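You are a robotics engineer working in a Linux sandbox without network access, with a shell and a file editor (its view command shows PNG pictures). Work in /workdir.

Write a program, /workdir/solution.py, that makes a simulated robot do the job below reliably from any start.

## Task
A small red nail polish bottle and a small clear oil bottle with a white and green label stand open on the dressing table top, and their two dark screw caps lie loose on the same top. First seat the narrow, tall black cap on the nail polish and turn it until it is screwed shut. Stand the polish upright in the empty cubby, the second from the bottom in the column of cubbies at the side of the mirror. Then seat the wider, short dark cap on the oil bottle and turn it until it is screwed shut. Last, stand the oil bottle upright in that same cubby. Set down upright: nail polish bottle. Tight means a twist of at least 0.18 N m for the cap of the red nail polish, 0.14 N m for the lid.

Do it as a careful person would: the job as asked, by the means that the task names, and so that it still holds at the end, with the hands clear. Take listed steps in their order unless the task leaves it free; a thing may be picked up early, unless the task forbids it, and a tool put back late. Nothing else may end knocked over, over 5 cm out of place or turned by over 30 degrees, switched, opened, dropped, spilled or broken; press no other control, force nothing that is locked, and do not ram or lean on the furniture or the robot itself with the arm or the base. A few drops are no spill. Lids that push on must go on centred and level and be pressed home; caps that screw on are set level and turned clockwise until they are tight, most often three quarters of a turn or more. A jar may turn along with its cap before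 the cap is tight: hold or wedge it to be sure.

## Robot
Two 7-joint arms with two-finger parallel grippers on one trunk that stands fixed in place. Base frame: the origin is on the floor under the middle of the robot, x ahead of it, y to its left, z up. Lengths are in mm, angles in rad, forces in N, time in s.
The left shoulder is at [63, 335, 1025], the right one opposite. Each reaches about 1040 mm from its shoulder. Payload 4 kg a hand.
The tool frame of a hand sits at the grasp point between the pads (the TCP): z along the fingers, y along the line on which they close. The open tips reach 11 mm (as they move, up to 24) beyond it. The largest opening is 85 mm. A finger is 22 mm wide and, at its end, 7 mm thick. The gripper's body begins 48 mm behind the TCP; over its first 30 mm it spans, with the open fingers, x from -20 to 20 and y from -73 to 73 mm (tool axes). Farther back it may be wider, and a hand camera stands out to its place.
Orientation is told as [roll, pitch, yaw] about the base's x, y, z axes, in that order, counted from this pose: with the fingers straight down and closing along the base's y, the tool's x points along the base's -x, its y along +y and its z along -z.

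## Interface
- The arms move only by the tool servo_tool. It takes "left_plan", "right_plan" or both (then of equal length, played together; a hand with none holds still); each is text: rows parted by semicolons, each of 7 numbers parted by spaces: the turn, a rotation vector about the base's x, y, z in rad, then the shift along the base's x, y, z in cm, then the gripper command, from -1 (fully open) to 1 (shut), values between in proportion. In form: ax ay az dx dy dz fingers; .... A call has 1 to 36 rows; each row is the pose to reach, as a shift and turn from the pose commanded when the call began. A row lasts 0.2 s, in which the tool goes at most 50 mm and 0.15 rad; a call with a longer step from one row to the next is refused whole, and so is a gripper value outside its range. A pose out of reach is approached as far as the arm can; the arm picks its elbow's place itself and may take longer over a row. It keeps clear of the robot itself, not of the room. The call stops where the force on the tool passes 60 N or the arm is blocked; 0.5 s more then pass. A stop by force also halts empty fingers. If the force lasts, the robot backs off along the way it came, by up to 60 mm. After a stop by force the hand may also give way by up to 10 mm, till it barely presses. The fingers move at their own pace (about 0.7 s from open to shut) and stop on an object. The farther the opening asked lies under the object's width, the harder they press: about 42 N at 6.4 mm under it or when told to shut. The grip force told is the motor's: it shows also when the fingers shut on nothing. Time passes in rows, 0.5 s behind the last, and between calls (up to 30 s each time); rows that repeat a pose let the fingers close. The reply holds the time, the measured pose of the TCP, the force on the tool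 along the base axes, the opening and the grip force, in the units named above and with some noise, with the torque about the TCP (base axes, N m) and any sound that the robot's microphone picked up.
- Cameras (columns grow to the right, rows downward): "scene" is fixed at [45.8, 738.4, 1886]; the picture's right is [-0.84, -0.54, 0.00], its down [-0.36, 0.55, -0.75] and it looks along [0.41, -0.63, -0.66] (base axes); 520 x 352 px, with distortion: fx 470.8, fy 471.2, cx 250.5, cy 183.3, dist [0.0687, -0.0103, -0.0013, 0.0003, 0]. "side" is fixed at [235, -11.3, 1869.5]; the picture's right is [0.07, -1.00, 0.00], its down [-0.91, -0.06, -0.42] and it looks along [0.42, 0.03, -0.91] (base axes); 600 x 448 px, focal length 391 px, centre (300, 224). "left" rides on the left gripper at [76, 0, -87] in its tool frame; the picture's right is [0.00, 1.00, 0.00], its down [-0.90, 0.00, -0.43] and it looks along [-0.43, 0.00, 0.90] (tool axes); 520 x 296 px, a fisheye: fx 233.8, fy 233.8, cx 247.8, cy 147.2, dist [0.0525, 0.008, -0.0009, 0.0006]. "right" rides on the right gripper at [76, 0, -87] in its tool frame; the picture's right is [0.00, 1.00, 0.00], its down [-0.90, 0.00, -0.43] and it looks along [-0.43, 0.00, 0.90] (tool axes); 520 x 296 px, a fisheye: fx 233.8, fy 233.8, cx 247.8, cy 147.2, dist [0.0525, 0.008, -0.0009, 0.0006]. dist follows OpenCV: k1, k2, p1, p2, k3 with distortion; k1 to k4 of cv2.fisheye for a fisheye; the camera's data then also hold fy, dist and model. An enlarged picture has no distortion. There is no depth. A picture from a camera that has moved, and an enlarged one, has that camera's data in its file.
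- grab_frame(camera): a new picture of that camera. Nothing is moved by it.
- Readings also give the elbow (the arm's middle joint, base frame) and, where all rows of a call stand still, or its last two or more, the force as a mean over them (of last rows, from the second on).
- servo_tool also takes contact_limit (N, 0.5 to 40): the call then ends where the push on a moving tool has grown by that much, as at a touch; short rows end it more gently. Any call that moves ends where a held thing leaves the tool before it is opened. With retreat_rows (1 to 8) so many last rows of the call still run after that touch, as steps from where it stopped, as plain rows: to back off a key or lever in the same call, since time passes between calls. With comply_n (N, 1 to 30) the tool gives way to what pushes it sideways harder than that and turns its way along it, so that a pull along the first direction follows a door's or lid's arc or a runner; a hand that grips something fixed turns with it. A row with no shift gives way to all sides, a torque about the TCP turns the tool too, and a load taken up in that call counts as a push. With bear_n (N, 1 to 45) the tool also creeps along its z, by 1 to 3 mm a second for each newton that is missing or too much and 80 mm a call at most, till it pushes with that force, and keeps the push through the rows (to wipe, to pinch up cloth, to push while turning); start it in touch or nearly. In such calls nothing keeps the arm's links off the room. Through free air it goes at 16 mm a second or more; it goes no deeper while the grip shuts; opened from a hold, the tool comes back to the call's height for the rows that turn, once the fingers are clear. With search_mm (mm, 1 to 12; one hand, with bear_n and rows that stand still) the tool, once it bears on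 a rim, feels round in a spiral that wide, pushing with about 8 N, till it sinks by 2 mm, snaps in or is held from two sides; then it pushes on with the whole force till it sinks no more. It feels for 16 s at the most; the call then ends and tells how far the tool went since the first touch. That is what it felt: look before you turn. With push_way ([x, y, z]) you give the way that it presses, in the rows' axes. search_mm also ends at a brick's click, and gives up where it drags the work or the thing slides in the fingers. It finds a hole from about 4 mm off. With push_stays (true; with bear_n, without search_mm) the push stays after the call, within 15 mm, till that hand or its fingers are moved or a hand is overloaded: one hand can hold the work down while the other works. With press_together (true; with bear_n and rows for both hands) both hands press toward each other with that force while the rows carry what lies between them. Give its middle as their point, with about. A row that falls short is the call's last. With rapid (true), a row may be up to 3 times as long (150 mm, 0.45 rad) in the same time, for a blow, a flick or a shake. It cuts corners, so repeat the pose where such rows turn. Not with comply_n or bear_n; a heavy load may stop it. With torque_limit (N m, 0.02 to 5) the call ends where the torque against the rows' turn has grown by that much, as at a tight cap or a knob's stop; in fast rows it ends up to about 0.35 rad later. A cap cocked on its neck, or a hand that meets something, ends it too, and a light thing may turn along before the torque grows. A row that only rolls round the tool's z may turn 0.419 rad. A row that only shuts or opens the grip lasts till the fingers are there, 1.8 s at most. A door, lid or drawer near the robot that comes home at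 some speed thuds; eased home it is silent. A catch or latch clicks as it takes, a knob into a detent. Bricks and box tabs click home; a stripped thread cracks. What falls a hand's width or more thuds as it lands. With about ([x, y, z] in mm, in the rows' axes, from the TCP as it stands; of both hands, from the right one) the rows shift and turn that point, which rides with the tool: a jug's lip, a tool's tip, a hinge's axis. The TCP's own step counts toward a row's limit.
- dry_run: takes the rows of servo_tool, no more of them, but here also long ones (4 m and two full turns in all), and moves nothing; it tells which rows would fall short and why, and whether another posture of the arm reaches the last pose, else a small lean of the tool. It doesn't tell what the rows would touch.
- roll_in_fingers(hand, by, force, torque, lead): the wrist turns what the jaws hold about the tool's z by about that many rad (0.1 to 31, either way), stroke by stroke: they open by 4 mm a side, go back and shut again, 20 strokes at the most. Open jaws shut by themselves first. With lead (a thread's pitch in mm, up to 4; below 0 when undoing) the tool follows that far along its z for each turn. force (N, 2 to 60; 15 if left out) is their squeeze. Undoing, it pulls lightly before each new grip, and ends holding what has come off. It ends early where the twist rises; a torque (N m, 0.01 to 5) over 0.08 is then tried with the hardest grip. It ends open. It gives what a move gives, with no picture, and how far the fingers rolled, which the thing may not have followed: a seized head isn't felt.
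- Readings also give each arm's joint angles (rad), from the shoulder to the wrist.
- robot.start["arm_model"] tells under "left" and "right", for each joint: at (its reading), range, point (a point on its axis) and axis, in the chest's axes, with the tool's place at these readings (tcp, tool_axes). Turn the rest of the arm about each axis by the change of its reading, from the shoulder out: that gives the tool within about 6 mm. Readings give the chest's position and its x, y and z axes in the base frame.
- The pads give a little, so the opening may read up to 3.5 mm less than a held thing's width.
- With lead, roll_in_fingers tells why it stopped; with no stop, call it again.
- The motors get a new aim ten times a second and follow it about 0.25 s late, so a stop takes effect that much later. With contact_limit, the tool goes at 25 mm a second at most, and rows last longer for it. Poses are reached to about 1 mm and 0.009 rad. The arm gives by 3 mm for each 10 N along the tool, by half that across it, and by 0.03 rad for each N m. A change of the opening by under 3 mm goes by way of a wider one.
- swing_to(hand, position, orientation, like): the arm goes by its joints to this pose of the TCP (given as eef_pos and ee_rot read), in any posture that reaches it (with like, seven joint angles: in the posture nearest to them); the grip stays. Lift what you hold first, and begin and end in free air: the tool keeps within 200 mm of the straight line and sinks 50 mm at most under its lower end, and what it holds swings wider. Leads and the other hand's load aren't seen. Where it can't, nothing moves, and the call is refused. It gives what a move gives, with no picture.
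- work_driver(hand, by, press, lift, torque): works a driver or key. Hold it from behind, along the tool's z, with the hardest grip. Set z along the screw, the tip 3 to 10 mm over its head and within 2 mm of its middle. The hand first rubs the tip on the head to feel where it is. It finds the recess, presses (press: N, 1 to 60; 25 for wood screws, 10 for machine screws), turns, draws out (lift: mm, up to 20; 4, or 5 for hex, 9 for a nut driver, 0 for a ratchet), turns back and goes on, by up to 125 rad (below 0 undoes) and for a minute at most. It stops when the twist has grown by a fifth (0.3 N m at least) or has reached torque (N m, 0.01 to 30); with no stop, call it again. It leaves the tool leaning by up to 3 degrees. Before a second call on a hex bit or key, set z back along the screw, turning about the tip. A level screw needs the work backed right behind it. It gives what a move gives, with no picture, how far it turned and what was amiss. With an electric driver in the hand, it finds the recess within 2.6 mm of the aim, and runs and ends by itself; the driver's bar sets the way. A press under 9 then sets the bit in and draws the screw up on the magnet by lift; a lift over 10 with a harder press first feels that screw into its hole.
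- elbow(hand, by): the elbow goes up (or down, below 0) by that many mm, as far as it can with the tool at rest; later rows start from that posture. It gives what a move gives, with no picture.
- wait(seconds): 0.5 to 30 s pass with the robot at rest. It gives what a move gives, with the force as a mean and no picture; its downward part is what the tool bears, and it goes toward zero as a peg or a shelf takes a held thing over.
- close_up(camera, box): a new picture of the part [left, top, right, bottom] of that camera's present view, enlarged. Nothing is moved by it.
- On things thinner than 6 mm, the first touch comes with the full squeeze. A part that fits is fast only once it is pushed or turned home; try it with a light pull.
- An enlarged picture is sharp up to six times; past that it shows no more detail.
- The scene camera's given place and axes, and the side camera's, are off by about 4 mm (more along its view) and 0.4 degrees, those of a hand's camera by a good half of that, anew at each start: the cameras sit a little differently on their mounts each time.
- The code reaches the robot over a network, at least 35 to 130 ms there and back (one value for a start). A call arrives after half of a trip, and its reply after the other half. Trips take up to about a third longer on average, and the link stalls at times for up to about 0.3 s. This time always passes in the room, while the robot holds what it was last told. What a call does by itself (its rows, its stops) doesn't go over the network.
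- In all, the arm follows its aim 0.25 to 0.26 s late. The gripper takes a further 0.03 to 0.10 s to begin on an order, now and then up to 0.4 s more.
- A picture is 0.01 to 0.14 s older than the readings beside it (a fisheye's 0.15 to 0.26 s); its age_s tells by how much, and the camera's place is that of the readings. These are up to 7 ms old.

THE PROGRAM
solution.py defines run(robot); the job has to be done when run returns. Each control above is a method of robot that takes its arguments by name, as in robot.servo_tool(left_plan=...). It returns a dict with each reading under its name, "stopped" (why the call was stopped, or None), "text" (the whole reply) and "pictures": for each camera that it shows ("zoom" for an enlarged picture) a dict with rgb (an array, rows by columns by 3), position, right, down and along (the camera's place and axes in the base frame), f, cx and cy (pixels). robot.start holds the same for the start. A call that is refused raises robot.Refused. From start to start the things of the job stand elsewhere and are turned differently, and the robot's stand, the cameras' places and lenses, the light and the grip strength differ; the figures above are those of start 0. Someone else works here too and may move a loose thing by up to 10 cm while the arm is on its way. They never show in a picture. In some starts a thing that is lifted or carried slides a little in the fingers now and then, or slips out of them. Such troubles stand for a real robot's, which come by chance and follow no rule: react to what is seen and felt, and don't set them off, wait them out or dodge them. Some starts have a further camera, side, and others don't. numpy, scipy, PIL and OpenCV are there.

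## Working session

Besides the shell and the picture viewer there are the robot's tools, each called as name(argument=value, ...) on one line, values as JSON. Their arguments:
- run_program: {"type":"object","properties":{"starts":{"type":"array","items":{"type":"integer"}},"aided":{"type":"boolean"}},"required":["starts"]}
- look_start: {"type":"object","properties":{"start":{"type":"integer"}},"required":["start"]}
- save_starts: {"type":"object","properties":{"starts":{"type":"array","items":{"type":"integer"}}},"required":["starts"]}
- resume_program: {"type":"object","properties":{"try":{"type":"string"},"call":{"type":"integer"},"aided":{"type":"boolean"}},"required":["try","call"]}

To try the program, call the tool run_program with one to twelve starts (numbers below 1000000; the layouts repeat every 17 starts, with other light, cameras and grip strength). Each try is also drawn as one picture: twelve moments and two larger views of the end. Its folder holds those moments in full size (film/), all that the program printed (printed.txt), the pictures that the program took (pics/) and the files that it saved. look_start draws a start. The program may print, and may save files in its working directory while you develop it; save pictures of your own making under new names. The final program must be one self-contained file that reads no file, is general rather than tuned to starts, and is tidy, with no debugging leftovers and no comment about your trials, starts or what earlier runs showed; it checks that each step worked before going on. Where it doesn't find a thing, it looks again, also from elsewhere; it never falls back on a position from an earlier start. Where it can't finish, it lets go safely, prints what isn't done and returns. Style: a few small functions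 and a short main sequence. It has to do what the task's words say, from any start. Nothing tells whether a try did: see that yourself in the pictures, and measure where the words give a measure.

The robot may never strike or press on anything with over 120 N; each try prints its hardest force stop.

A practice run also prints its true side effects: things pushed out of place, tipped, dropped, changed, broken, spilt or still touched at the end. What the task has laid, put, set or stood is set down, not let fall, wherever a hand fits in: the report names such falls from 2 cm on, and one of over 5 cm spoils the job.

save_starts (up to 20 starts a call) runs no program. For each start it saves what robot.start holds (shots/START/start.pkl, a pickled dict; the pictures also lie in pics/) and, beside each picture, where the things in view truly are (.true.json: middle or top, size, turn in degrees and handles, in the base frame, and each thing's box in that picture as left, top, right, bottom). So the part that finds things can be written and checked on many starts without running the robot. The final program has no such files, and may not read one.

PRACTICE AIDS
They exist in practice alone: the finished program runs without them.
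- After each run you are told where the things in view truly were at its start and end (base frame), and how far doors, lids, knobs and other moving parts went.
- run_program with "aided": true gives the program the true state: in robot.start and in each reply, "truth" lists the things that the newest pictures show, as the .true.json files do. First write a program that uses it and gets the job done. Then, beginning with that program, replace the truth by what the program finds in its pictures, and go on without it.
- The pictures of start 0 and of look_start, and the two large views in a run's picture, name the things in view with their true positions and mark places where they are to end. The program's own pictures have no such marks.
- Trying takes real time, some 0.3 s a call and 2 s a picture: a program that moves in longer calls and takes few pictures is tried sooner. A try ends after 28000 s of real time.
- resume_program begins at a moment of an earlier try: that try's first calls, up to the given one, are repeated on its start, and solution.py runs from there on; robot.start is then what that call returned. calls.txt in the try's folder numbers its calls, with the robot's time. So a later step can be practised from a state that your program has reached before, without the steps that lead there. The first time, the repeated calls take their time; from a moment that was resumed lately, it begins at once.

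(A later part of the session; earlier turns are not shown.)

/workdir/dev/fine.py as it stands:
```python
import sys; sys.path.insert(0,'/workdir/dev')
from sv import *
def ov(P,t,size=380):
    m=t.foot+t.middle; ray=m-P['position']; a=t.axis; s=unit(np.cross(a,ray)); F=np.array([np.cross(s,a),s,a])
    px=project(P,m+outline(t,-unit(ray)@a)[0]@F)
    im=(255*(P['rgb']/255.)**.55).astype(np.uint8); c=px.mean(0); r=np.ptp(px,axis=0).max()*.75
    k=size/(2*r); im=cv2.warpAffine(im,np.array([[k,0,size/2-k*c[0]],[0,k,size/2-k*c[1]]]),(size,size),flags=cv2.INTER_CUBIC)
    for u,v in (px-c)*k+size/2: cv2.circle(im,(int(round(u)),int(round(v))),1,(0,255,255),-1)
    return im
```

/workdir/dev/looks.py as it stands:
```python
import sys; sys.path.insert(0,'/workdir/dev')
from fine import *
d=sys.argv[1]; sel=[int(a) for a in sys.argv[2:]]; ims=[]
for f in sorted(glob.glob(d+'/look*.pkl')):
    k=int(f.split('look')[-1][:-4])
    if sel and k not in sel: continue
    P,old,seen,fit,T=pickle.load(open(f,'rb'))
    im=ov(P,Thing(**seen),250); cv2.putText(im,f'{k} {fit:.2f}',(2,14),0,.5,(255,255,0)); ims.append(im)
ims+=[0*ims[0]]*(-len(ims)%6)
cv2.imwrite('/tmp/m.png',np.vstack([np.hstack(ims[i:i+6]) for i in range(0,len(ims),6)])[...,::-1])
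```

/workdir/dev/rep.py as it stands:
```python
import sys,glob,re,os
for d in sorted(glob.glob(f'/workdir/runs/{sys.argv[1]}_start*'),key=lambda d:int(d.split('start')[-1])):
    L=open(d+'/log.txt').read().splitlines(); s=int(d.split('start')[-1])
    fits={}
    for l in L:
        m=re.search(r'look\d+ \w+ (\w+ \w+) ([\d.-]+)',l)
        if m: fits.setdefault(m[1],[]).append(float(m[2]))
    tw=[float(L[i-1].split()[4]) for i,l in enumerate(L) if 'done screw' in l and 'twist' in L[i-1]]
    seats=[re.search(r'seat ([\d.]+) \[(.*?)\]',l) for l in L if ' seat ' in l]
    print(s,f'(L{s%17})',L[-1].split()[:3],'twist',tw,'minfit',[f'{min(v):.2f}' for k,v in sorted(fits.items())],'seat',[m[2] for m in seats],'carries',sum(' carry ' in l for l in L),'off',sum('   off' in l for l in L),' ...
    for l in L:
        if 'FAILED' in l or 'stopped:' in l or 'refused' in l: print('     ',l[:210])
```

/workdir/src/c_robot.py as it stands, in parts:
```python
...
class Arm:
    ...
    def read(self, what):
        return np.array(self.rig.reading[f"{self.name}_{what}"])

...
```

run_program(starts=[15,16,102,103,104,105,106,107,108,109,110,111], aided=true)

```text
start 15: the program ran to its end; ended at 880 s after 456 calls; force stops 0; side effects: none; picture: runs/019_start15/film.png
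truly, at the start (base frame, mm): nail polish bottle middle [704.0, 95.0, 769.0], turned 92.0 degrees; second hutch cubby top [805.0, -212.0, 1078.0], turned -135.0 degrees; oil dropper bottle middle [825.0, 134.0, 790.0], turned -20.0 degrees
truly, at the end (base frame, mm): nail polish bottle middle [821.0, -170.0, 1097.0], turned 92.0 degrees; second hutch cubby top [805.0, -212.0, 1078.0], turned -135.0 degrees; oil dropper bottle middle [767.0, -207.0, 1118.0], turned -4.0 degrees
truly, parts that move: upper dressing table drawer slides from 0 (shut) to 265 (open) mm: 0 at the start, 0 to 0 on the way, 0 at the end; lower dressing table drawer slides from 0 (shut) to 265 (open) mm: 0 at the start, 0 to 0 on the way, 0 at the end; white roller drum turns from 0 (shut) to 360 (open) degrees: -1.6 at the start, -1.6 to -1.6 on the way, -1.6 at the end; wide dressing table drawer slides from 0 (shut) to 265 (open) mm: 0 at the start, 0 to 0 on the way, 0 at the end; hair pin case lid turns from 0 (shut) to 115 (open) degrees: -0 at the start, -0 to -0 on the way, -0 at the end; water spray pump slides from 0 (shut) to 5 (open) mm: -0 at the start, -0 to -0 on the way, -0 at the end
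Trying again: the nail polish is not where it was expected.
Trying again: the left arm found no free way.
Trying again: the left hand was stopped: stopped in row 10 (left hand): the held thing left the tool; the commanded pose is now the measured one.
Trying again: the left hand was stopped: stopped in row 4 (left hand): the held thing left the tool; the commanded pose is now the measured one.

start 16: the program ran to its end; ended at 449 s after 252 calls; force stops 0; side effects: none; picture: runs/019_start16/film.png
truly, at the start (base frame, mm): nail polish bottle middle [491.0, 18.0, 769.0], turned -48.0 degrees; second hutch cubby top [734.0, -212.0, 1078.0], turned -135.0 degrees; oil dropper bottle middle [559.0, 32.0, 790.0], turned -154.0 degrees; hair spray can middle [707.0, -269.0, 1377.0], turned -135.0 degrees; lid middle [707.0, -269.0, 1444.0], turned -135.0 degrees
truly, at the end (base frame, mm): nail polish bottle middle [756.0, -169.0, 1097.0], turned -33.0 degrees; second hutch cubby top [734.0, -212.0, 1078.0], turned -135.0 degrees; oil dropper bottle middle [699.0, -209.0, 1118.0], turned -138.0 degrees
truly, parts that move: water spray pump slides from 0 (shut) to 5 (open) mm: -0 at the start, -0 to -0 on the way, -0 at the end; upper dressing table drawer slides from 0 (shut) to 265 (open) mm: 0 at the start, 0 to 0 on the way, 0 at the end; lower dressing table drawer slides from 0 (shut) to 265 (open) mm: 0 at the start, 0 to 0 on the way, 0 at the end; white roller drum turns from 0 (shut) to 360 (open) degrees: -1.6 at the start, -1.6 to -1.6 on the way, -1.6 at the end; hair pin case lid turns from 0 (shut) to 115 (open) degrees: -0 at the start, -0 to -0 on the way, -0 at the end; wide dressing table drawer slides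 from 0 (shut) to 265 (open) mm: 0 at the start, 0 to 0 on the way, 0 at the end; bare refill drum turns from 0 (shut) to 360 (open) degrees: 0 at the start, 0 to 0 on the way, 0 at the end

start 102: the program ran to its end; ended at 475 s after 261 calls; force stops 0; side effects: none; picture: runs/019_start102/film.png
truly, at the start (base frame, mm): nail polish bottle middle [531.0, 66.0, 769.0], turned -34.0 degrees; second hutch cubby top [819.0, -81.0, 1078.0], turned -90.0 degrees; oil dropper bottle middle [475.0, 166.0, 790.0], turned -129.0 degrees
truly, at the end (base frame, mm): nail polish bottle middle [800.0, -128.0, 1097.0], turned -63.0 degrees; second hutch cubby top [819.0, -81.0, 1078.0], turned -90.0 degrees; oil dropper bottle middle [798.0, -67.0, 1118.0], turned -163.0 degrees
truly, parts that move: water spray pump slides from 0 (shut) to 5 (open) mm: -0 at the start, -0 to -0 on the way, -0 at the end; white roller drum turns from 0 (shut) to 360 (open) degrees: -1.6 at the start, -1.6 to -1.6 on the way, -1.6 at the end; upper dressing table drawer slides from 0 (shut) to 265 (open) mm: 0 at the start, 0 to 0 on the way, 0 at the end; lower dressing table drawer slides from 0 (shut) to 265 (open) mm: 0 at the start, 0 to 0 on the way, 0 at the end; wide dressing table drawer slides from 0 (shut) to 265 (open) mm: 0 at the start, 0 to 0 on the way, 0 at the end; hair pin case lid turns from 0 (shut) to 115 (open) degrees: -0 at the start, -0 to -0 on the way, -0 at the end; scent pump slides from 0 (shut) to 2 (open) mm: -0 at the start, -0 to -0 on the way, -0 at the end; serum pump slides from 0 (shut) to 7 (open) mm: -0 at the start, -0 to -0 on the way, -0 at the end
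Trying again: the right arm found no free way.

start 103: the program ran to its end; ended at 1031 s after 556 calls; force stops 0; side effects: none; picture: runs/019_start103/film.png
truly, at the start (base frame, mm): nail polish bottle middle [877.0, 109.0, 769.0], turned 105.0 degrees; second hutch cubby top [805.0, -212.0, 1078.0], turned -135.0 degrees; oil dropper bottle middle [818.0, -83.0, 790.0], turned -3.0 degrees
truly, at the end (base frame, mm): nail polish bottle middle [827.0, -170.0, 1097.0], turned 81.0 degrees; second hutch cubby top [805.0, -212.0, 1078.0], turned -135.0 degrees; oil dropper bottle middle [783.0, -211.0, 1118.0], turned -69.0 degrees
truly, parts that move: water spray pump slides from 0 (shut) to 5 (open) mm: -0 at the start, -0 to -0 on the way, -0 at the end; white roller drum turns from 0 (shut) to 360 (open) degrees: -1.6 at the start, -1.6 to -1.6 on the way, -1.6 at the end; hair pin case lid turns from 0 (shut) to 115 (open) degrees: -0 at the start, -0 to -0 on the way, -0 at the end; upper dressing table drawer slides from 0 (shut) to 265 (open) mm: 0 at the start, 0 to 0 on the way, 0 at the end; wide dressing table drawer slides from 0 (shut) to 265 (open) mm: 0 at the start, 0 to 0 on the way, 0 at the end; lower dressing table drawer slides from 0 (shut) to 265 (open) mm: 0 at the start, 0 to 0 on the way, 0 at the end
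Trying again: no free way for the short cap.
Trying again: no free way for the short cap.
Trying again: no free way for the short cap.
Trying again: no free way for the short cap.

start 104: the program ran to its end; ended at 616 s after 335 calls; force stops 0; side effects: none; picture: runs/019_start104/film.png
truly, at the start (base frame, mm): nail polish bottle middle [641.0, -122.0, 769.0], turned 147.0 degrees; second hutch cubby top [734.0, -212.0, 1078.0], turned -135.0 degrees; oil dropper bottle middle [745.0, 7.0, 790.0], turned 164.0 degrees; hair spray can middle [707.0, -269.0, 1377.0], turned -135.0 degrees; lid middle [707.0, -269.0, 1444.0], turned -135.0 degrees
truly, at the end (base frame, mm): nail polish bottle middle [755.0, -168.0, 1097.0], turned 130.0 degrees; second hutch cubby top [734.0, -212.0, 1078.0], turned -135.0 degrees; oil dropper bottle middle [714.0, -212.0, 1118.0], turned 135.0 degrees
truly, parts that move: upper dressing table drawer slides from 0 (shut) to 265 (open) mm: 0 at the start, 0 to 0 on the way, 0 at the end; water spray pump slides from 0 (shut) to 5 (open) mm: -0 at the start, -0 to -0 on the way, -0 at the end; white roller drum turns from 0 (shut) to 360 (open) degrees: -1.6 at the start, -1.6 to -1.6 on the way, -1.6 at the end; wide dressing table drawer slides from 0 (shut) to 265 (open) mm: 0 at the start, 0 to 0 on the way, 0 at the end; bare refill drum turns from 0 (shut) to 360 (open) degrees: 0 at the start, 0 to 0 on the way, 0 at the end; lower dressing table drawer slides from 0 (shut) to 265 (open) mm: 0 at the start, 0 to 0 on the way, 0 at the end; hair pin case lid turns from 0 (shut) to 115 (open) degrees: -0 at the start, -0 to -0 on the way, -0 at the end
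Trying again: the nail polish is not where it was expected.

start 105: the program ran to its end; ended at 441 s after 234 calls; force stops 0; side effects: none; picture: runs/019_start105/film.png
truly, at the start (base frame, mm): nail polish bottle middle [804.0, 90.0, 769.0], turned 14.0 degrees; second hutch cubby top [805.0, -212.0, 1078.0], turned -135.0 degrees; oil dropper bottle middle [675.0, 45.0, 790.0], turned 121.0 degrees
truly, at the end (base frame, mm): nail polish bottle middle [821.0, -171.0, 1097.0], turned -45.0 degrees; second hutch cubby top [805.0, -212.0, 1078.0], turned -135.0 degrees; oil dropper bottle middle [674.0, 44.0, 790.0], turned 120.0 degrees; lid middle [601.0, -7.0, 759.0], turned -135.0 degrees; body lotion bottle middle [825.0, -134.0, 965.0], turned -95.0 degrees; tube cap middle [779.0, -213.0, 913.0], turned -115.0 degrees; upper dressing table drawer middle [693.0, -35.0, 644.0], slid to 0.0 (shut 0.0, open 265.0); hand cream tube middle [779.0, -213.0, 977.0], turned -115.0 degrees; lotion cap middle [825.0, -134.0, 1024.0], turned -95.0 degrees; miniature perfume bottle middle [888.0, -47.0, 916.0], turned -135.0 degrees; perfume cap middle [888.0, -47.0, 928.0], turned -135.0 degrees; used tissue middle [757.0, -232.0, 765.0], its own corners [[733.0, -286.0, 757.0], [797.0, -258.0, 750.0], [765.0, -207.0, 750.0], [705.0, -210.0, 750.0]], 46% lying open; shampoo bottle middle [895.0, -94.0, 975.0], turned -75.0 degrees; eye gel pot middle [913.0, -46.0, 916.0], turned -135.0 degrees; blue lid middle [913.0, -46.0, 925.0], turned -135.0 degrees; shampoo cap middle [895.0, -94.0, 1048.0], turned -75.0 degrees
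truly, parts that move: white roller drum turns from 0 (shut) to 360 (open) degrees: -1.6 at the start, -1.6 to -1.6 on the way, -1.6 at the end; upper dressing table drawer slides from 0 (shut) to 265 (open) mm: 0 at the start, 0 to 0 on the way, 0 at the end; hair pin case lid turns from 0 (shut) to 115 (open) degrees: -0 at the start, -0 to -0 on the way, -0 at the end; wide dressing table drawer slides from 0 (shut) to 265 (open) mm: 0 at the start, 0 to 0 on the way, 0 at the end; lower dressing table drawer slides from 0 (shut) to 265 (open) mm: 0 at the start, 0 to 0 on the way, 0 at the end; water spray pump slides from 0 (shut) to 5 (open) mm: -0 at the start, -0 to -0 on the way, -0 at the end
Trying again: the right hand does not hold the nail polish.
Trying again: no free way for the short cap.
Trying again: the right arm found no free way.
Trying again: the right arm found no free way.
Trying again: the right arm found no free way.
Trying again: the right arm found no free way.
Trying again: the right arm found no free way.
Not done: screw the oil bottle shut; stand the oil bottle in the cubby; see both bottles stand and clear the hands (it failed again and again).

start 106: the program ran to its end; ended at 574 s after 304 calls; force stops 0; side effects: none; picture: runs/019_start106/film.png
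truly, at the start (base frame, mm): nail polish bottle middle [816.0, 57.0, 769.0], turned -131.0 degrees; second hutch cubby top [734.0, -212.0, 1078.0], turned -135.0 degrees; oil dropper bottle middle [574.0, -141.0, 790.0], turned -148.0 degrees; hair spray can middle [707.0, -269.0, 1377.0], turned -135.0 degrees; lid middle [707.0, -269.0, 1444.0], turned -135.0 degrees
truly, at the end (base frame, mm): nail polish bottle middle [747.0, -170.0, 1097.0], turned 127.0 degrees; second hutch cubby top [734.0, -212.0, 1078.0], turned -135.0 degrees; oil dropper bottle middle [687.0, -218.0, 1118.0], turned 165.0 degrees
truly, parts that move: upper dressing table drawer slides from 0 (shut) to 265 (open) mm: 0 at the start, 0 to 0 on the way, 0 at the end; hair pin case lid turns from 0 (shut) to 115 (open) degrees: -0 at the start, -0 to -0 on the way, -0 at the end; white roller drum turns from 0 (shut) to 360 (open) degrees: -1.6 at the start, -1.6 to -1.6 on the way, -1.6 at the end; wide dressing table drawer slides from 0 (shut) to 265 (open) mm: 0 at the start, 0 to 0 on the way, 0 at the end; water spray pump slides from 0 (shut) to 5 (open) mm: -0 at the start, -0 to -0 on the way, -0 at the end; lower dressing table drawer slides from 0 (shut) to 265 (open) mm: 0 at the start, 0 to 0 on the way, 0 at the end
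Trying again: the right hand was stopped: stopped in row 9 (right hand): the held thing left the tool; the commanded pose is now the measured one.

start 107: the program ran to its end; ended at 515 s after 284 calls; force stops 0; side effects: none; picture: runs/019_start107/film.png
truly, at the start (base frame, mm): nail polish bottle middle [479.0, 20.0, 769.0], turned -15.0 degrees; second hutch cubby top [769.0, -181.0, 1078.0], turned -90.0 degrees; oil dropper bottle middle [483.0, -239.0, 790.0], turned 49.0 degrees; water spray pump middle [753.0, 42.0, 1045.0], slid to -0.0 (shut 0.0, open 5.0); shampoo cap middle [749.0, -34.0, 1048.0], turned -30.0 degrees
truly, at the end (base frame, mm): nail polish bottle middle [753.0, -139.0, 1097.0], turned -76.0 degrees; second hutch cubby top [769.0, -181.0, 1078.0], turned -90.0 degrees; oil dropper bottle middle [757.0, -199.0, 1118.0], turned 34.0 degrees
truly, parts that move: water spray pump slides from 0 (shut) to 5 (open) mm: -0 at the start, -0 to -0 on the way, -0 at the end; scent pump slides from 0 (shut) to 2 (open) mm: -0 at the start, -0 to -0 on the way, -0 at the end; white roller drum turns from 0 (shut) to 360 (open) degrees: -1.6 at the start, -1.6 to -1.6 on the way, -1.6 at the end; upper dressing table drawer slides from 0 (shut) to 265 (open) mm: 0 at the start, 0 to 0 on the way, 0 at the end; hair pin case lid turns from 0 (shut) to 115 (open) degrees: -0 at the start, -0 to -0 on the way, -0 at the end; lower dressing table drawer slides from 0 (shut) to 265 (open) mm: 0 at the start, 0 to 0 on the way, 0 at the end; wide dressing table drawer slides from 0 (shut) to 265 (open) mm: 0 at the start, 0 to 0 on the way, 0 at the end; serum pump slides from 0 (shut) to 7 (open) mm: -0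 at the start, -0 to -0 on the way, -0 at the end

start 108: the program ran to its end; ended at 725 s after 410 calls; force stops 0; side effects: nail polish tipped; picture: runs/019_start108/film.png
truly, at the start (base frame, mm): nail polish bottle middle [595.0, 102.0, 769.0], turned -144.0 degrees; second hutch cubby top [734.0, -141.0, 1078.0], turned -135.0 degrees; oil dropper bottle middle [537.0, 141.0, 790.0], turned -72.0 degrees; hair spray can middle [707.0, -198.0, 1377.0], turned -135.0 degrees; lid middle [707.0, -198.0, 1444.0], turned -135.0 degrees; hand cream tube middle [709.0, -143.0, 977.0], turned -115.0 degrees
truly, at the end (base frame, mm): nail polish bottle middle [542.0, -21.0, 762.0], turned 106.0 degrees; second hutch cubby top [734.0, -141.0, 1078.0], turned -135.0 degrees; oil dropper bottle middle [537.0, 141.0, 790.0], turned -72.0 degrees; lid middle [530.0, 64.0, 759.0], turned -135.0 degrees; cap of the red nail polish middle [514.0, -23.0, 758.0], turned -28.0 degrees; lotion cap middle [754.0, -64.0, 1024.0], turned -95.0 degrees; body lotion bottle middle [754.0, -64.0, 965.0], turned -95.0 degrees; perfume cap middle [817.0, 23.0, 928.0], turned -135.0 degrees; miniature perfume bottle middle [817.0, 23.0, 916.0], turned -135.0 degrees; hand cream tube middle [709.0, -143.0, 977.0], turned -115.0 degrees; shampoo cap middle [824.0, -23.0, 1048.0], turned -75.0 degrees; shampoo bottle middle [824.0, -23.0, 975.0], turned -75.0 degrees; tube cap middle [709.0, -143.0, 913.0], turned -115.0 degrees; blue lid middle [843.0, 24.0, 925.0], turned -135.0 degrees; eye gel pot middle [843.0, 24.0, 916.0], turned -135.0 degrees; water spray pump middle [880.0, 28.0, 1045.0], slid to -0.0 (shut 0.0, open 5.0)
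truly, parts that move: water spray pump slides from 0 (shut) to 5 (open) mm: -0 at the start, -0 to -0 on the way, -0 at the end; upper dressing table drawer slides from 0 (shut) to 265 (open) mm: 0 at the start, 0 to 0 on the way, 0 at the end; lower dressing table drawer slides from 0 (shut) to 265 (open) mm: 0 at the start, 0 to 0 on the way, 0 at the end; white roller drum turns from 0 (shut) to 360 (open) degrees: -1.6 at the start, -1.6 to -1.6 on the way, -1.6 at the end; hair pin case lid turns from 0 (shut) to 115 (open) degrees: -0 at the start, -0 to -0 on the way, -0 at the end; wide dressing table drawer slides from 0 (shut) to 265 (open) mm: 0 at the start, 0 to 0 on the way, 0 at the end; scent pump slides from 0 (shut) to 2 (open) mm: -0 at the start, -0 to -0 on the way, -0 at the end
Trying again: the right hand does not hold the tall cap.
Trying again: the nail polish is not where it was expected.
Trying again: the nail polish was not found.
Trying again: the nail polish was not found.
Trying again: the nail polish was not found.
Trying again: no way to carry the nail polish.
Not done: screw the nail polish shut; stand the nail polish in the cubby; screw the oil bottle shut; stand the oil bottle in the cubby; see both bottles stand and clear the hands (it failed again and again).

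start 109: the program ran to its end; ended at 492 s after 282 calls; force stops 0; side effects: none; picture: runs/019_start109/film.png
truly, at the start (base frame, mm): nail polish bottle middle [738.0, -76.0, 769.0], turned 168.0 degrees; second hutch cubby top [734.0, -212.0, 1078.0], turned -135.0 degrees; oil dropper bottle middle [604.0, 116.0, 790.0], turned -20.0 degrees; hair spray can middle [707.0, -269.0, 1377.0], turned -135.0 degrees; lid middle [707.0, -269.0, 1444.0], turned -135.0 degrees
truly, at the end (base frame, mm): nail polish bottle middle [753.0, -167.0, 1097.0], turned 144.0 degrees; second hutch cubby top [734.0, -212.0, 1078.0], turned -135.0 degrees; oil dropper bottle middle [712.0, -212.0, 1118.0], turned -62.0 degrees
truly, parts that move: upper dressing table drawer slides from 0 (shut) to 265 (open) mm: 0 at the start, 0 to 0 on the way, 0 at the end; hair pin case lid turns from 0 (shut) to 115 (open) degrees: -0 at the start, -0 to -0 on the way, -0 at the end; lower dressing table drawer slides from 0 (shut) to 265 (open) mm: 0 at the start, 0 to 0 on the way, 0 at the end; white roller drum turns from 0 (shut) to 360 (open) degrees: -1.6 at the start, -1.6 to -1.6 on the way, -1.6 at the end; wide dressing table drawer slides from 0 (shut) to 265 (open) mm: 0 at the start, 0 to 0 on the way, 0 at the end; water spray pump slides from 0 (shut) to 5 (open) mm: -0 at the start, -0 to -0 on the way, -0 at the end

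start 110: the program ran to its end; ended at 549 s after 312 calls; force stops 0; side effects: none; picture: runs/019_start110/film.png
truly, at the start (base frame, mm): nail polish bottle middle [447.0, -366.0, 769.0], turned -50.0 degrees; second hutch cubby top [522.0, -636.0, 1078.0], turned -135.0 degrees; oil dropper bottle middle [517.0, -281.0, 790.0], turned 177.0 degrees; lotion cap middle [542.0, -559.0, 1024.0], turned -95.0 degrees; shampoo cap middle [612.0, -518.0, 1048.0], turned -75.0 degrees; hair spray can middle [495.0, -693.0, 1377.0], turned -135.0 degrees; body lotion bottle middle [542.0, -559.0, 965.0], turned -95.0 degrees; lid middle [495.0, -693.0, 1444.0], turned -135.0 degrees; hand cream tube middle [497.0, -638.0, 977.0], turned -115.0 degrees; water spray pump middle [668.0, -467.0, 1045.0], slid to -0.0 (shut 0.0, open 5.0)
truly, at the end (base frame, mm): nail polish bottle middle [477.0, -654.0, 1097.0], turned -97.0 degrees; second hutch cubby top [522.0, -636.0, 1078.0], turned -135.0 degrees; oil dropper bottle middle [520.0, -612.0, 1118.0], turned -167.0 degrees; lotion cap middle [542.0, -559.0, 1024.0], turned -95.0 degrees; cap of the red nail polish middle [477.0, -654.0, 1123.0], turned -58.0 degrees; lid middle [520.0, -612.0, 1153.0], turned -9.0 degrees; body lotion bottle middle [542.0, -559.0, 965.0], turned -95.0 degrees; hand cream tube middle [497.0, -638.0, 977.0], turned -115.0 degrees; shampoo cap middle [612.0, -518.0, 1048.0], turned -75.0 degrees; perfume cap middle [605.0, -472.0, 928.0], turned -135.0 degrees; tube cap middle [497.0, -638.0, 913.0], turned -115.0 degrees; shampoo bottle middle [612.0, -518.0, 975.0], turned -75.0 degrees; miniature perfume bottle middle [605.0, -472.0, 916.0], turned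 -135.0 degrees; blue lid middle [630.0, -470.0, 925.0], turned -135.0 degrees; water spray pump middle [668.0, -467.0, 1045.0], slid to -0.0 (shut 0.0, open 5.0); eye gel pot middle [630.0, -470.0, 916.0], turned -135.0 degrees
truly, parts that move: water spray pump slides from 0 (shut) to 5 (open) mm: -0 at the start, -0 to -0 on the way, -0 at the end; white roller drum turns from 0 (shut) to 360 (open) degrees: -1.6 at the start, -1.6 to -1.6 on the way, -1.6 at the end; wide dressing table drawer slides from 0 (shut) to 265 (open) mm: 0 at the start, 0 to 0 on the way, 0 at the end; bare refill drum turns from 0 (shut) to 360 (open) degrees: 0 at the start, 0 to 0 on the way, 0 at the end; upper dressing table drawer slides from 0 (shut) to 265 (open) mm: 0 at the start, 0 to 0 on the way, 0 at the end; hair pin case lid turns from 0 (shut) to 115 (open) degrees: -0 at the start, -0 to -0 on the way, -0 at the end; lower dressing table drawer slides from 0 (shut) to 265 (open) mm: 0 at the start, 0 to 0 on the way, 0 at the end; scent pump slides from 0 (shut) to 2 (open) mm: -0 at the start, -0 to -0 on the way, -0 at the end

start 111: the program ran to its end; ended at 545 s after 267 calls; force stops 0; side effects: none; picture: runs/019_start111/film.png
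truly, at the start (base frame, mm): nail polish bottle middle [487.0, 15.0, 769.0], turned -125.0 degrees; second hutch cubby top [769.0, -131.0, 1078.0], turned -90.0 degrees; oil dropper bottle middle [555.0, -5.0, 790.0], turned -108.0 degrees; water spray pump middle [753.0, 92.0, 1045.0], slid to -0.0 (shut 0.0, open 5.0)
truly, at the end (base frame, mm): nail polish bottle middle [751.0, -179.0, 1097.0], turned 87.0 degrees; second hutch cubby top [769.0, -131.0, 1078.0], turned -90.0 degrees; oil dropper bottle middle [754.0, -118.0, 1118.0], turned -94.0 degrees; white lint roller middle [540.0, 285.0, 764.0], turned -92.0 degrees
truly, parts that move: water spray pump slides from 0 (shut) to 5 (open) mm: -0 at the start, -0 to -0 on the way, -0 at the end; white roller drum turns from 0 (shut) to 360 (open) degrees: -1.6 at the start, -1.6 to -1.6 on the way, -1.6 at the end; scent pump slides from 0 (shut) to 2 (open) mm: -0 at the start, -0 to -0 on the way, -0 at the end; upper dressing table drawer slides from 0 (shut) to 265 (open) mm: 0 at the start, 0 to 0 on the way, 0 at the end; hair pin case lid turns from 0 (shut) to 115 (open) degrees: -0 at the start, -0 to -0 on the way, -0 at the end; lower dressing table drawer slides from 0 (shut) to 265 (open) mm: 0 at the start, 0 to 0 on the way, 0 at the end; wide dressing table drawer slides from 0 (shut) to 265 (open) mm: 0 at the start, 0 to 0 on the way, 0 at the end; bare refill drum turns from 0 (shut) to 360 (open) degrees: 0 at the start, 0 to 0 on the way, 0 at the end
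```

```bash
cd /workdir; python3 dev/rep.py 019
```

```text
15 (L15) ['#456', '880s', 'r1252'] twist [0.28, 0.197] minfit ['0.04', '0.52', '0.55', '0.67'] seat ['0.64, 0.52, -4.83', '0.04, -0.0, -11.22'] carries 7 off 3 strokes 6
      #30 55s r109 FAILED the nail polish is not where it was expected ['screw_shut', 'arrange', 'carry', 'grasp', 'look']
      #234 426s r726 FAILED the left arm found no free way ['screw_shut', 'seat', 'grasp', 'approach', 'travel']
      #287 522s r831    stopped: stopped in row 10 (left hand): the held thing left the tool; the commanded pose is now the measured one
      #287 522s r831 FAILED the left hand was stopped: stopped in row 10 (left hand): the held thing left the tool; the commanded pose is now the measured one ['screw_shut', 'seat', 'follow', 'move']
      #328 617s r965    stopped: stopped in row 4 (left hand): the held thing left the tool; the commanded pose is now the measured one
      #328 617s r965 FAILED the left hand was stopped: stopped in row 4 (left hand): the held thing left the tool; the commanded pose is now the measured one ['take_stock', 'take_stock', 'carry', 'follow', 'move']
16 (L16) ['#252', '449s', 'r649'] twist [0.277, 0.212] minfit ['0.62', '0.55', '0.67', '0.60'] seat ['-0.06, -0.73, -4.44', '0.45, -0.85, -11.07'] carries 2 off 4 strokes 6
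102 (L0) ['#257', '475s', 'r657'] twist [0.29, 0.203] minfit ['0.59', '0.45', '0.67', '0.69'] seat ['-0.04, 1.08, -5.0', '-4.01, 1.53, -16.8'] carries 2 off 6 strokes 6
      #127 218s r315    refused: swing_to was refused: it found no way there; nothing moved
      #128 220s r317    refused: swing_to was refused: it found no way there; nothing moved
      #129 221s r318    refused: swing_to was refused: it found no way there; nothing moved
      #130 222s r319    refused: swing_to was refused: it found no way there; nothing moved
      #130 222s r319 FAILED the right arm found no free way ['screw_shut', 'grasp', 'approach', 'travel']
103 (L1) ['#556', '1031s', 'r1213'] twist [0.265, 0.217] minfit ['0.65', '0.47', '0.67', '0.63'] seat ['-1.81, -1.67, -4.96', '-0.26, -0.28, -9.3'] carries 5 off 6 strokes 6
      #232 461s r645 FAILED no free way for the short cap ['screw_shut', 'seat', 'follow']
      #289 562s r762 FAILED no free way for the short cap ['screw_shut', 'seat', 'follow']
      #349 669s r877 FAILED no free way for the short cap ['screw_shut', 'seat', 'follow']
      #406 768s r976 FAILED no free way for the short cap ['screw_shut', 'seat', 'follow']
104 (L2) ['#335', '616s', 'r922'] twist [0.268, 0.233] minfit ['0.01', '0.46', '0.62', '0.63'] seat ['-0.77, -1.34, -4.95', '0.65, 0.28, -11.0'] carries 5 off 1 strokes 6
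      #33 71s r140 FAILED the nail polish is not where it was expected ['screw_shut', 'arrange', 'carry', 'grasp', 'look']
105 (L3) ['#234', '441s', 'r658'] twist [0.253] minfit ['0.64', '0.49', '0.66', '0.65'] seat ['0.5, -0.17, -5.09'] carries 4 off 12 strokes 3
      #155 290s r417 FAILED the right hand does not hold the nail polish ['shelve', 'carry', 'follow', 'check_grip']
      #228 432s r631 FAILED no free way for the short cap ['screw_shut', 'seat', 'follow']
      #234 441s r645 FAILED the right arm found no free way ['take_stock', 'take_stock', 'survey', 'view_table', 'park', 'travel']
      #234 441s r648 FAILED the right arm found no free way ['take_stock', 'take_stock', 'survey', 'view_table', 'park', 'travel']
      #234 441s r652 FAILED the right arm found no free way ['take_stock', 'take_stock', 'survey', 'view_table', 'park', 'travel']
      #234 441s r655 FAILED the right arm found no free way ['take_stock', 'take_stock', 'survey', 'view_table', 'park', 'travel']
      #234 441s r658 FAILED the right arm found no free way ['take_stock', 'take_stock', 'survey', 'view_table', 'park', 'travel']
106 (L4) ['#304', '574s', 'r895'] twist [0.262, 0.215] minfit ['0.64', '0.51', '0.72', '0.66'] seat ['-0.18, -0.85, -0.39', '0.98, 0.06, -10.78'] carries 4 off 6 strokes 6
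      #33 72s r100    stopped: stopped in row 9 (right hand): the held thing left the tool; the commanded pose is now the measured one
      #33 72s r100 FAILED the right hand was stopped: stopped in row 9 (right hand): the held thing left the tool; the commanded pose is now the measured one ['screw_shut', 'arrange', 'carry', 'follow', 'move']
107 (L5) ['#284', '514s', 'r969'] twist [0.267, 0.225] minfit ['0.62', '0.54', '0.70', '0.51'] seat ['0.41, -0.58, -4.68', '0.53, 0.57, -11.18'] carries 3 off 13 strokes 6
108 (L6) ['#410', '725s', 'r1050'] twist [] minfit ['0.07', '0.17', '0.68', '0.64'] seat ['1.36, 0.73, -9.6'] carries 3 off 3 strokes 1
      #107 249s r461 FAILED the right hand does not hold the tall cap ['screw_shut', 'tighten', 'regrip', 'check_grip']
      #178 365s r608 FAILED the nail polish is not where it was expected ['screw_shut', 'grasp', 'measure', 'look']
      #253 483s r765 FAILED the nail polish was not found ['take_stock', 'take_stock', 'survey']
      #321 594s r899 FAILED the nail polish was not found ['take_stock', 'take_stock', 'survey']
      #389 693s r1008 FAILED the nail polish was not found ['take_stock', 'take_stock', 'survey']
      #410 725s r1050 FAILED no way to carry the nail polish ['screw_shut', 'arrange', 'carry']
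109 (L7) ['#282', '492s', 'r733'] twist [0.273, 0.237] minfit ['0.65', '0.50', '0.68', '0.65'] seat ['0.8, -0.63, -4.8', '0.26, 0.0, -11.2'] carries 3 off 3 strokes 6
110 (L8) ['#312', '549s', 'r824'] twist [0.275, 0.203] minfit ['0.62', '0.50', '0.70', '0.65'] seat ['1.19, -0.44, -5.22', '0.01, -0.55, -11.5'] carries 4 off 1 strokes 6
111 (L9) ['#267', '545s', 'r829'] twist [0.278, 0.215] minfit ['0.64', '0.51', '0.67', '0.70'] seat ['-0.24, 2.09, -4.33', '-0.12, -0.19, -11.1'] carries 3 off 5 strokes 6
```

```bash
cd /workdir && cat > dev/calls.py <<'E'
import re,sys
L=('\n'+open(sys.argv[1]+'/full.txt').read()).split('\n#')[1:]
for l in L[int(sys.argv[2])-1:int(sys.argv[3])]:
    h,t=l.split('\n',1)
    if ' close_up ' in h or ' wait ' in h: continue
    def g(k):
        m=re.search(k+r': (\[.*?\]|[\d.]+)',t); return m.group(1).replace(' ','') if m else ''
    h=re.sub(r'-?0\.0000\b','0',h).replace("'",'').replace('servo_tool','sv')
    st=re.search(r'stopped[^|]*|sound[^|]*|heard[^|]*',t)
    print(h[:120],st.group(0)[:110] if st else '')
    for a in sys.argv[4:] or ('left','right'):
        print('      ',a[0],g(a+'_eef_pos'),g(a+'_ee_rot'),'F',g(a+'_ft_force'),'T',g(a+'_wrist_torque'),'w',g(a+'_gripper_width'),g(a+'_grasp_force'),'q',g(a+'_joint angles'))
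E
sed -n 1,200p runs/019_start108/log.txt | awk '/#1[0-9][0-9] /&&c++>22{exit} {print}' | cut -c1-190; python3 dev/calls.py runs/019_start108 92 109 | cut -c1-200
```

```text
#11 37s r47 likely nail polish [0.0, 0.0, 1.0] [-271.0, 79.0, 750.0] 0.788 0.788
#13 41s r51 look0 right nail polish 0.866 [-270.6, 79.8, 750.0] moved [0.4, 0.8] err [0.71, 3.11] 769.000 0
#13 41s r54 likely tall cap [0.0, 0.0, 1.0] [-298.0, 247.0, 750.0] 0.720 0.720
#15 44s r57 look1 right tall cap 0.807 [-298.4, 246.2, 750.0] moved [-0.4, -0.8]
#15 44s r59 likely oil bottle [0.0, 0.0, 1.0] [-337.0, 61.0, 750.0] 0.430 0.430
#17 46s r62 look2 right oil bottle 0.485 [-339.8, 65.4, 750.0] moved [-2.8, 4.4] err [0.12, 2.02] 790.000 0
#17 46s r66 likely short cap [0.0, 0.0, 1.0] [-289.0, 4.0, 750.0] 0.637 0.637
#19 50s r69 look3 right short cap 0.713 [-289.4, 5.6, 750.0] moved [-0.4, 1.6]
#19 50s r159 carry nail polish <left [-271.   80.] h120 d60 b1> <left [-214.  -33.] h75 d60 b1>
#25 89s r187 look4 left nail polish 0.854 [-271.0, 76.6, 750.0] moved [-0.4, -3.2] err [0.31, -0.09] 769.000 0
#28 92s r189 look5 left nail polish 0.849 [-271.4, 75.8, 750.0] moved [-0.4, -0.8] err [-0.09, -0.89] 769.000 0
#31 97s r194    off left [-1.65, -0.55, -1.1]
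#34 101s r200 touch True 15.500
#39 106s r207 look6 left nail polish 0.585 [-220.0, -43.4, 750.0] moved [-6.0, -10.4] err [-0.08, 5.16] 762.000 96
#39 106s r275 carry tall cap <left [-298.  246.] h90 d60 b1> <left [-249.   72.] h90 d60 b1>
#43 130s r290 look7 left tall cap 0.642 [-300.8, 243.4, 750.0] moved [-2.4, -2.8] err [-1.51, -0.22] 764.000 0
#46 132s r293 look8 left tall cap 0.732 [-300.4, 244.6, 750.0] moved [0.4, 1.2] err [-1.11, 0.98] 764.000 0
#50 140s r302    off left [-0.05, 2.5, 0.62]
#52 149s r311 touch False 25.618
#53 157s r319 touch False 0.518
#54 158s r321 touch True 0.418
#59 163s r327 look9 left tall cap 0.642 [-249.0, 69.6, 750.0] moved [0.0, -2.4] err [-1.01, -0.68] 764.000 0
#59 163s r329 plan <left [-220.  -43.] h75 d10 b-1> <right [-220.  -43.] h75 d90 b1> <right [-249.   70.] h90 d90 b1>
#68 182s r349 look10 left nail polish 0.558 [-219.2, -43.8, 750.0] moved [0.8, -0.4] err [0.72, 4.76] 762.000 96
#71 185s r353 look11 left nail polish 0.536 [-220.0, -41.8, 750.0] moved [-0.8, 2.0] err [-0.08, 6.76] 762.000 96
#80 198s r376 look12 right nail polish 0.545 [-220.92, -43.85, 750.0] moved [0.4, -2.4] err [1.11, 4.0] 762.000 96
#83 203s r385 look13 right nail polish 0.490 [-224.12, -38.65, 750.0] moved [-3.2, 5.2] err [-2.09, 9.2] 762.000 96
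#83 203s r385 offset [-3.14, -2.97]
#83 203s r385 in holder [-16.72, 1.0, 17.61]
#87 211s r396 look14 right tall cap 0.762 [-249.0, 70.4, 750.0] moved [0.0, 0.8] err [-1.01, 0.12] 764.000 0
#90 215s r405 look15 right tall cap 0.733 [-248.2, 72.4, 750.0] moved [0.8, 2.0] err [-0.21, 2.12] 764.000 0
#90 215s r405 offset [0.56, -1.41]
#93 219s r411 look16 right tall cap 0.744 [-249.2, 71.0, 750.0] moved [-1.6, 0.0] err [-1.22, 0.72] 764.000 0
#95 223s r417 in hand [-0.18, 0.32, -36.6]
#97 226s r423    off right [-2.53, -0.75, -1.0]
#100 235s r436 touch True -9.601
#100 235s r436 seat 2.500 [1.36, 0.73, -9.6] 0.001 stopped in row 34 (right hand): the force on the tool changed by as much as was asked; the commanded pose now lies on the row's line, as fa
#104 243s r451 stroke False [-0.1, -1.15] 1.427 [-0.07, 0.06, 0.01] 14.2
#107 249s r461 FAILED the right hand does not hold the tall cap ['screw_shut', 'tighten', 'regrip', 'check_grip']
#131 291s r513 likely nail polish [0.0, 0.0, 1.0] [-220.0, -38.0, 750.0] 0.370 0.370
#133 296s r517 look17 right nail polish 0.324 [-218.8, -38.0, 750.0] moved [1.2, 0.0] err [3.02, 9.14] 762.000 96
#133 296s r517 likely nail polish [0.0, 0.0, 1.0] [-331.0, 58.0, 750.0] 0.246 0.246
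#135 297s r519 look18 right nail polish 0.225 [-336.6, 60.8, 750.0] moved [-5.6, 2.8] err [-114.78, 107.94] 762.000 96
#135 297s r519 likely nail polish [0.0, 0.0, 1.0] [-286.0, 4.0, 750.0] 0.237 0.237
#137 298s r521 look19 right nail polish 0.208 [-283.2, 3.2, 750.0] moved [2.8, -0.8] err [-61.38, 50.34] 762.000 96
#137 298s r523 likely oil bottle [0.0, 0.0, 1.0] [-337.0, 64.0, 750.0] 0.358 0.358
#139 301s r525 look20 right oil bottle 0.316 [-339.4, 68.0, 750.0] moved [-2.4, 4.0] err [-0.27, 3.31] 790.000 0
#139 301s r525 likely oil bottle [0.0, 0.0, 1.0] [-220.0, -38.0, 750.0] 0.232 0.232
#141 302s r527 look21 right oil bottle 0.217 [-220.8, -34.8, 750.0] moved [-0.8, 3.2] err [118.33, -99.49] 790.000 0
#141 302s r527 likely oil bottle [0.0, 0.0, 1.0] [-322.0, 49.0, 750.0] 0.194 0.194
#143 304s r529 look22 right oil bottle 0.171 [-320.4, 51.0, 750.0] moved [1.6, 2.0] err [18.73, -13.69] 790.000 0
#143 304s r531 likely short cap [0.0, 0.0, 1.0] [-289.0, 7.0, 750.0] 0.689 0.689
#145 307s r535 look23 right short cap 0.715 [-289.0, 7.4, 750.0] moved [0.0, 0.4]
#150 317s r549 likely nail polish [0.0, 0.0, 1.0] [-217.0, -41.0, 750.0] 0.357 0.357
#152 321s r552 look24 left nail polish 0.333 [-217.0, -46.2, 750.0] moved [0.0, -5.2] err [4.82, 0.94] 762.000 96
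#152 321s r552 likely nail polish [0.0, 0.0, 1.0] [-334.0, 61.0, 750.0] 0.230 0.230
#154 322s r555 look25 left nail polish 0.382 [-340.4, 59.8, 750.0] moved [-6.4, -1.2] err [-118.58, 106.94] 762.000 96
#154 322s r555 likely nail polish [0.0, 0.0, 1.0] [-289.0, 4.0, 750.0] 0.186 0.186
94 sv {right_plan: 0 0.0028 -0.0054 -0.0220 -0.0460 -5.1627 0.2094 x6, contact_limit: 6}  
       l [536.3,-23.1,769.4] [0.0,1.398,-2.614] F [0.8,0.7,4.6] T [-0.01,-0.01,-0.02] w 27.0 33.0 q [1.208,1.375,0.066,1.319,-1.81,-1.422,0.456]
       r [607.6,80.8,786.6] [0.002,0.002,-2.358] F [-0.6,0.1,-0.4] T [-0.02,-0.03,-0.04] w 33.8 0.0 q [0.66,1.157,0.059,0.73,-0.056,1.255,0.164]
95 sv {right_plan: 0 0 0 0 0 0 1.0000 x2}  
       l [536.3,-23.1,769.4] [0.0,1.398,-2.616] F [0.4,-0.2,2.8] T [0.0,0.01,-0.01] w 27.0 33.5 q [1.208,1.375,0.066,1.319,-1.81,-1.422,0.456]
       r [607.5,80.9,786.6] [0.002,0.002,-2.358] F [0.8,0.4,-0.1] T [0.02,0.02,-0.01] w 15.9 32.7 q [0.661,1.157,0.059,0.731,-0.056,1.255,0.164]
96 sv {right_plan: 0 0.0028 0.0036 0.0280 0.0340 5.3901 1.0000 x3}  
       l [536.3,-23.1,769.4] [0.0,1.398,-2.616] F [0.0,-0.4,1.9] T [-0.02,-0.01,0.02] w 27.0 32.8 q [1.208,1.375,0.066,1.319,-1.81,-1.422,0.456]
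       r [608.7,80.6,841.1] [0.0,-0.005,-2.358] F [-0.7,0.1,-0.5] T [-0.01,0.03,-0.04] w 15.9 33.0 q [0.658,1.115,0.058,0.644,-0.052,1.389,0.162]
97 sv {right_plan: 0.0044 -0.0025 0.5272 -5.9476 -9.7656 -0.0599 1.0000 x5}  
       l [536.3,-23.1,769.4] [0.0,1.398,-2.616] F [0.6,0.3,3.0] T [-0.02,-0.02,0.0] w 27.0 32.4 q [1.208,1.375,0.066,1.319,-1.81,-1.422,0.456]
       r [546.9,-15.8,839.5] [-0.005,-0.004,-1.82] F [0.6,0.2,-0.2] T [0.01,-0.03,0.0] w 15.9 32.4 q [0.548,0.833,-0.042,1.272,0.033,1.044,0.728]
98 sv {right_plan: 0.0026 -0.0058 -0.0108 0.2324 -0.1256 0.1001 1.0000}  
       l [536.3,-23.1,769.4] [0.0,1.398,-2.614] F [-0.2,-0.1,3.2] T [0.0,-0.02,-0.01] w 27.0 32.6 q [1.208,1.375,0.066,1.319,-1.81,-1.422,0.456]
       r [549.3,-17.1,839.6] [0.003,0.009,-1.836] F [-0.1,-0.1,-0.1] T [0.01,0.0,-0.03] w 15.9 32.7 q [0.545,0.826,-0.038,1.286,0.03,1.021,0.719]
99 sv {right_plan: 0 0 0 -0.0089 0.0070 -0.5099 1.0000}  
       l [536.3,-23.1,769.4] [0.0,1.398,-2.616] F [-0.6,-0.4,3.2] T [0.03,-0.02,0.03] w 27.0 32.7 q [1.208,1.375,0.066,1.319,-1.81,-1.422,0.456]
       r [549.1,-16.8,835.7] [0.003,0.007,-1.836] F [-0.4,-1.0,0.2] T [0.01,-0.01,-0.01] w 15.2 32.3 q [0.545,0.831,-0.038,1.29,0.031,1.014,0.719]
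100 sv {right_plan: 0 0 0 0 0 -2.4000 1.0000 x35, contact_limit: 2}  stopped in row 34 (right hand): the force on the tool changed by as much as was asked; the commanded pose now 
       l [536.3,-23.0,769.4] [-0.003,1.398,-2.618] F [1.4,0.4,1.6] T [-0.02,0.01,0.01] w 27.0 32.5 q [1.208,1.375,0.065,1.319,-1.81,-1.422,0.456]
       r [550.7,-17.4,815.9] [0.003,0.009,-1.836] F [0.6,-0.4,2.1] T [0.0,-0.01,0.0] w 15.2 32.8 q [0.543,0.859,-0.04,1.302,0.033,0.972,0.719]
101 sv {right_plan: 0 0 0 0 0 0 0.3506 x2}  
       l [536.3,-23.0,769.4] [-0.003,1.398,-2.618] F [0.5,0.1,0.8] T [0.02,-0.03,0.02] w 27.0 32.9 q [1.208,1.375,0.065,1.319,-1.81,-1.422,0.456]
       r [550.7,-17.4,815.9] [0.003,0.009,-1.836] F [0.1,0.0,0.6] T [-0.04,-0.01,-0.01] w 28.0 0.2 q [0.543,0.859,-0.04,1.302,0.033,0.972,0.719]
102 sv {right_plan: -0.0079 0.0052 0.0052 0 0 0.2473 0.3506}  
       l [536.3,-23.0,769.4] [-0.003,1.398,-2.618] F [0.1,-0.6,-0.1] T [0.02,0.01,0.02] w 27.0 32.4 q [1.208,1.375,0.065,1.319,-1.81,-1.422,0.456]
       r [549.9,-17.9,817.7] [-0.002,0.002,-1.836] F [0.0,0.0,0.1] T [-0.02,0.01,0.03] w 28.0 0.1 q [0.543,0.859,-0.04,1.293,0.033,0.99,0.719]
103 sv {right_plan: 0 0 0 0 0 0 1.0000 x2}  
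       l [536.3,-23.0,769.4] [-0.003,1.398,-2.618] F [-0.6,0.6,0.4] T [0.01,0.02,0.02] w 27.0 32.6 q [1.208,1.375,0.065,1.319,-1.81,-1.422,0.456]
       r [550.0,-17.9,817.9] [-0.002,0.002,-1.827] F [0.6,-0.8,0.3] T [-0.05,-0.03,-0.02] w 14.2 32.8 q [0.543,0.859,-0.042,1.293,0.035,0.99,0.726]
104 sv {right_plan: 0 0 -1.5708 0 0 0 1.0000 x14, bear_n: 3, torque_limit: 0.08}  
       l [536.5,-22.7,769.4] [-0.003,1.396,-2.618] F [0.1,1.4,0.1] T [0.0,0.03,-0.01] w 27.0 32.2 q [1.206,1.375,0.065,1.321,-1.81,-1.422,0.456]
       r [550.1,-17.8,818.8] [0.002,-0.007,2.883] F [-0.7,-1.0,2.6] T [-0.07,0.06,0.01] w 14.2 32.4 q [0.737,0.874,0.335,1.293,-0.302,1.031,-0.613]
105 sv {right_plan: 0 0 0 0 0 0 0.3506 x2}  
       l [536.3,-23.1,769.4] [-0.002,1.398,-2.618] F [-0.4,1.3,-0.3] T [0.05,0.04,0.02] w 27.0 32.7 q [1.208,1.375,0.065,1.319,-1.81,-1.422,0.456]
       r [550.0,-17.6,817.7] [-0.002,-0.006,2.882] F [-0.5,0.6,-0.6] T [0.02,0.01,-0.02] w 27.6 0.2 q [0.737,0.873,0.335,1.3,-0.305,1.021,-0.613]
106 sv {right_plan: 0.0014 -0.0069 1.5704 0.0702 0.0093 0.0673 0.3506 x14}  
       l [536.3,-23.0,769.4] [-0.003,1.398,-2.618] F [0.1,-0.1,-0.4] T [0.03,0.02,0.02] w 27.0 32.5 q [1.208,1.375,0.065,1.319,-1.81,-1.422,0.456]
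       r [551.2,-17.6,818.1] [0.0,-0.002,-1.827] F [-0.2,-0.2,0.0] T [-0.01,0.03,0.02] w 27.6 0.0 q [0.527,0.864,-0.075,1.286,0.068,0.995,0.702]
107 sv {right_plan: 0 0 0 0 0 0 1.0000 x2}  
       l [536.3,-23.1,769.4] [-0.003,1.398,-2.618] F [-0.4,0.1,0.5] T [-0.02,-0.02,0.0] w 27.0 32.5 q [1.208,1.375,0.065,1.319,-1.81,-1.422,0.456]
       r [551.1,-17.4,818.3] [0.0,-0.002,-1.829] F [0.4,-0.2,-0.3] T [0.01,0.0,-0.04] w 0.1 26.6 q [0.527,0.864,-0.073,1.286,0.068,0.997,0.7]
108 sv {right_plan: 0 0 0 0 0 0 0.2094 x2}  
       l [536.3,-23.1,769.4] [-0.003,1.398,-2.618] F [0.7,0.6,0.0] T [-0.01,-0.01,0.01] w 27.0 32.4 q [1.208,1.375,0.065,1.319,-1.81,-1.422,0.456]
       r [551.1,-17.4,818.3] [0.0,-0.002,-1.829] F [0.5,-0.7,-0.9] T [0.03,0.03,0.0] w 34.1 0.2 q [0.527,0.864,-0.073,1.286,0.068,0.997,0.7]
109 sv {right_plan: 0 0 0 0.0026 0.0098 5.0800 0.2094 x4}  
       l [536.3,-23.1,769.4] [-0.003,1.398,-2.618] F [-0.2,0.0,0.3] T [-0.01,-0.01,0.04] w 27.0 32.6 q [1.208,1.375,0.065,1.319,-1.81,-1.422,0.457]
       r [550.2,-17.9,869.6] [0.0,0.0,-1.829] F [-0.4,-0.5,-0.7] T [0.0,0.02,0.03] w 34.1 0.0 q [0.524,0.798,-0.082,1.239,0.066,1.108,0.703]
```

```bash
cd /workdir && python3 dev/calls.py runs/019_start108 28 39 left | cut -c1-220; python3 dev/looks.py runs/019_start108 5 6 10 11 12 13 17 24 25
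```

```text
29 sv {left_plan: 0.0050 -0.0031 0.0012 0.7055 2.7220 -4.7800 -0.0118 x6, contact_limit: 6}  
       l [593.8,95.5,779.2] [-0.003,0.527,-1.831] F [0.5,0.3,-0.4] T [-0.04,0.01,0.01] w 43.6 0.0 q [0.693,1.07,0.073,1.11,0.449,1.216,-2.175]
30 sv {left_plan: 0 0 0 0 0 0 1.0000 x2}  
       l [594.2,95.0,780.0] [-0.002,0.527,-1.829] F [-0.7,0.3,0.7] T [0.0,0.04,0.02] w 25.3 33.0 q [0.693,1.07,0.073,1.108,0.449,1.216,-2.175]
31 sv {left_plan: -0.0037 -0.0008 -0.0028 -0.1545 0.0220 1.4300 1.0000}  
       l [591.1,96.0,793.2] [-0.004,0.527,-1.831] F [-0.3,0.7,-0.5] T [-0.01,0.0,-0.01] w 25.3 32.8 q [0.684,1.044,0.049,1.119,0.466,1.237,-2.18]
32 sv {left_plan: -0.0042 -0.0025 -0.0018 0.1555 -0.0780 0.1100 1.0000}  
       l [593.9,95.2,794.9] [0.005,0.52,-1.835] F [-1.0,-0.4,-0.5] T [-0.02,-0.04,0.04] w 25.3 33.2 q [0.682,1.037,0.049,1.124,0.469,1.225,-2.175]
33 sv {left_plan: 0.0056 0.0013 -0.7787 -4.1289 -11.4577 -0.0600 1.0000 x7}  
       l [551.5,-20.2,794.9] [-0.002,0.525,-2.616] F [0.1,-0.4,-0.1] T [0.0,0.04,0.01] w 23.8 33.3 q [0.845,0.915,-0.052,1.429,0.77,0.864,-1.932]
34 sv {left_plan: 0 0 0 0 0 -2.3600 1.0000 x34, contact_limit: 2}  stopped in row 4 (left hand): the force on the tool changed by as much as was asked; the commanded pose now li
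       l [551.9,-20.0,794.8] [-0.002,0.524,-2.616] F [1.0,0.4,1.0] T [-0.03,-0.03,0.02] w 23.8 32.7 q [0.843,0.915,-0.051,1.428,0.768,0.864,-1.93]
35 sv {left_plan: 0 0 0 0 0 0 -0.0118 x2}  
       l [551.8,-20.0,794.8] [-0.002,0.524,-2.616] F [-0.2,0.4,0.8] T [0.02,0.01,0.02] w 43.1 0.0 q [0.843,0.915,-0.052,1.428,0.768,0.866,-1.93]
36 sv {left_plan: 0 0 0 -2.3965 -1.4029 4.8053 -0.0118 x4}  
       l [527.6,-34.1,842.5] [0.0,0.524,-2.616] F [0.1,-0.4,-0.7] T [0.0,0.02,0.0] w 43.1 0.1 q [0.881,0.833,-0.073,1.424,0.724,0.96,-1.904]
37 sv {left_plan: 0 0 0 -1.9197 -1.1303 7.0353 -0.0118 x5}  
       l [508.2,-45.6,912.5] [-0.002,0.524,-2.616] F [0.0,-0.6,-0.7] T [0.02,0.0,-0.01] w 43.1 0.1 q [0.908,0.733,-0.098,1.367,0.667,1.11,-1.831]
```

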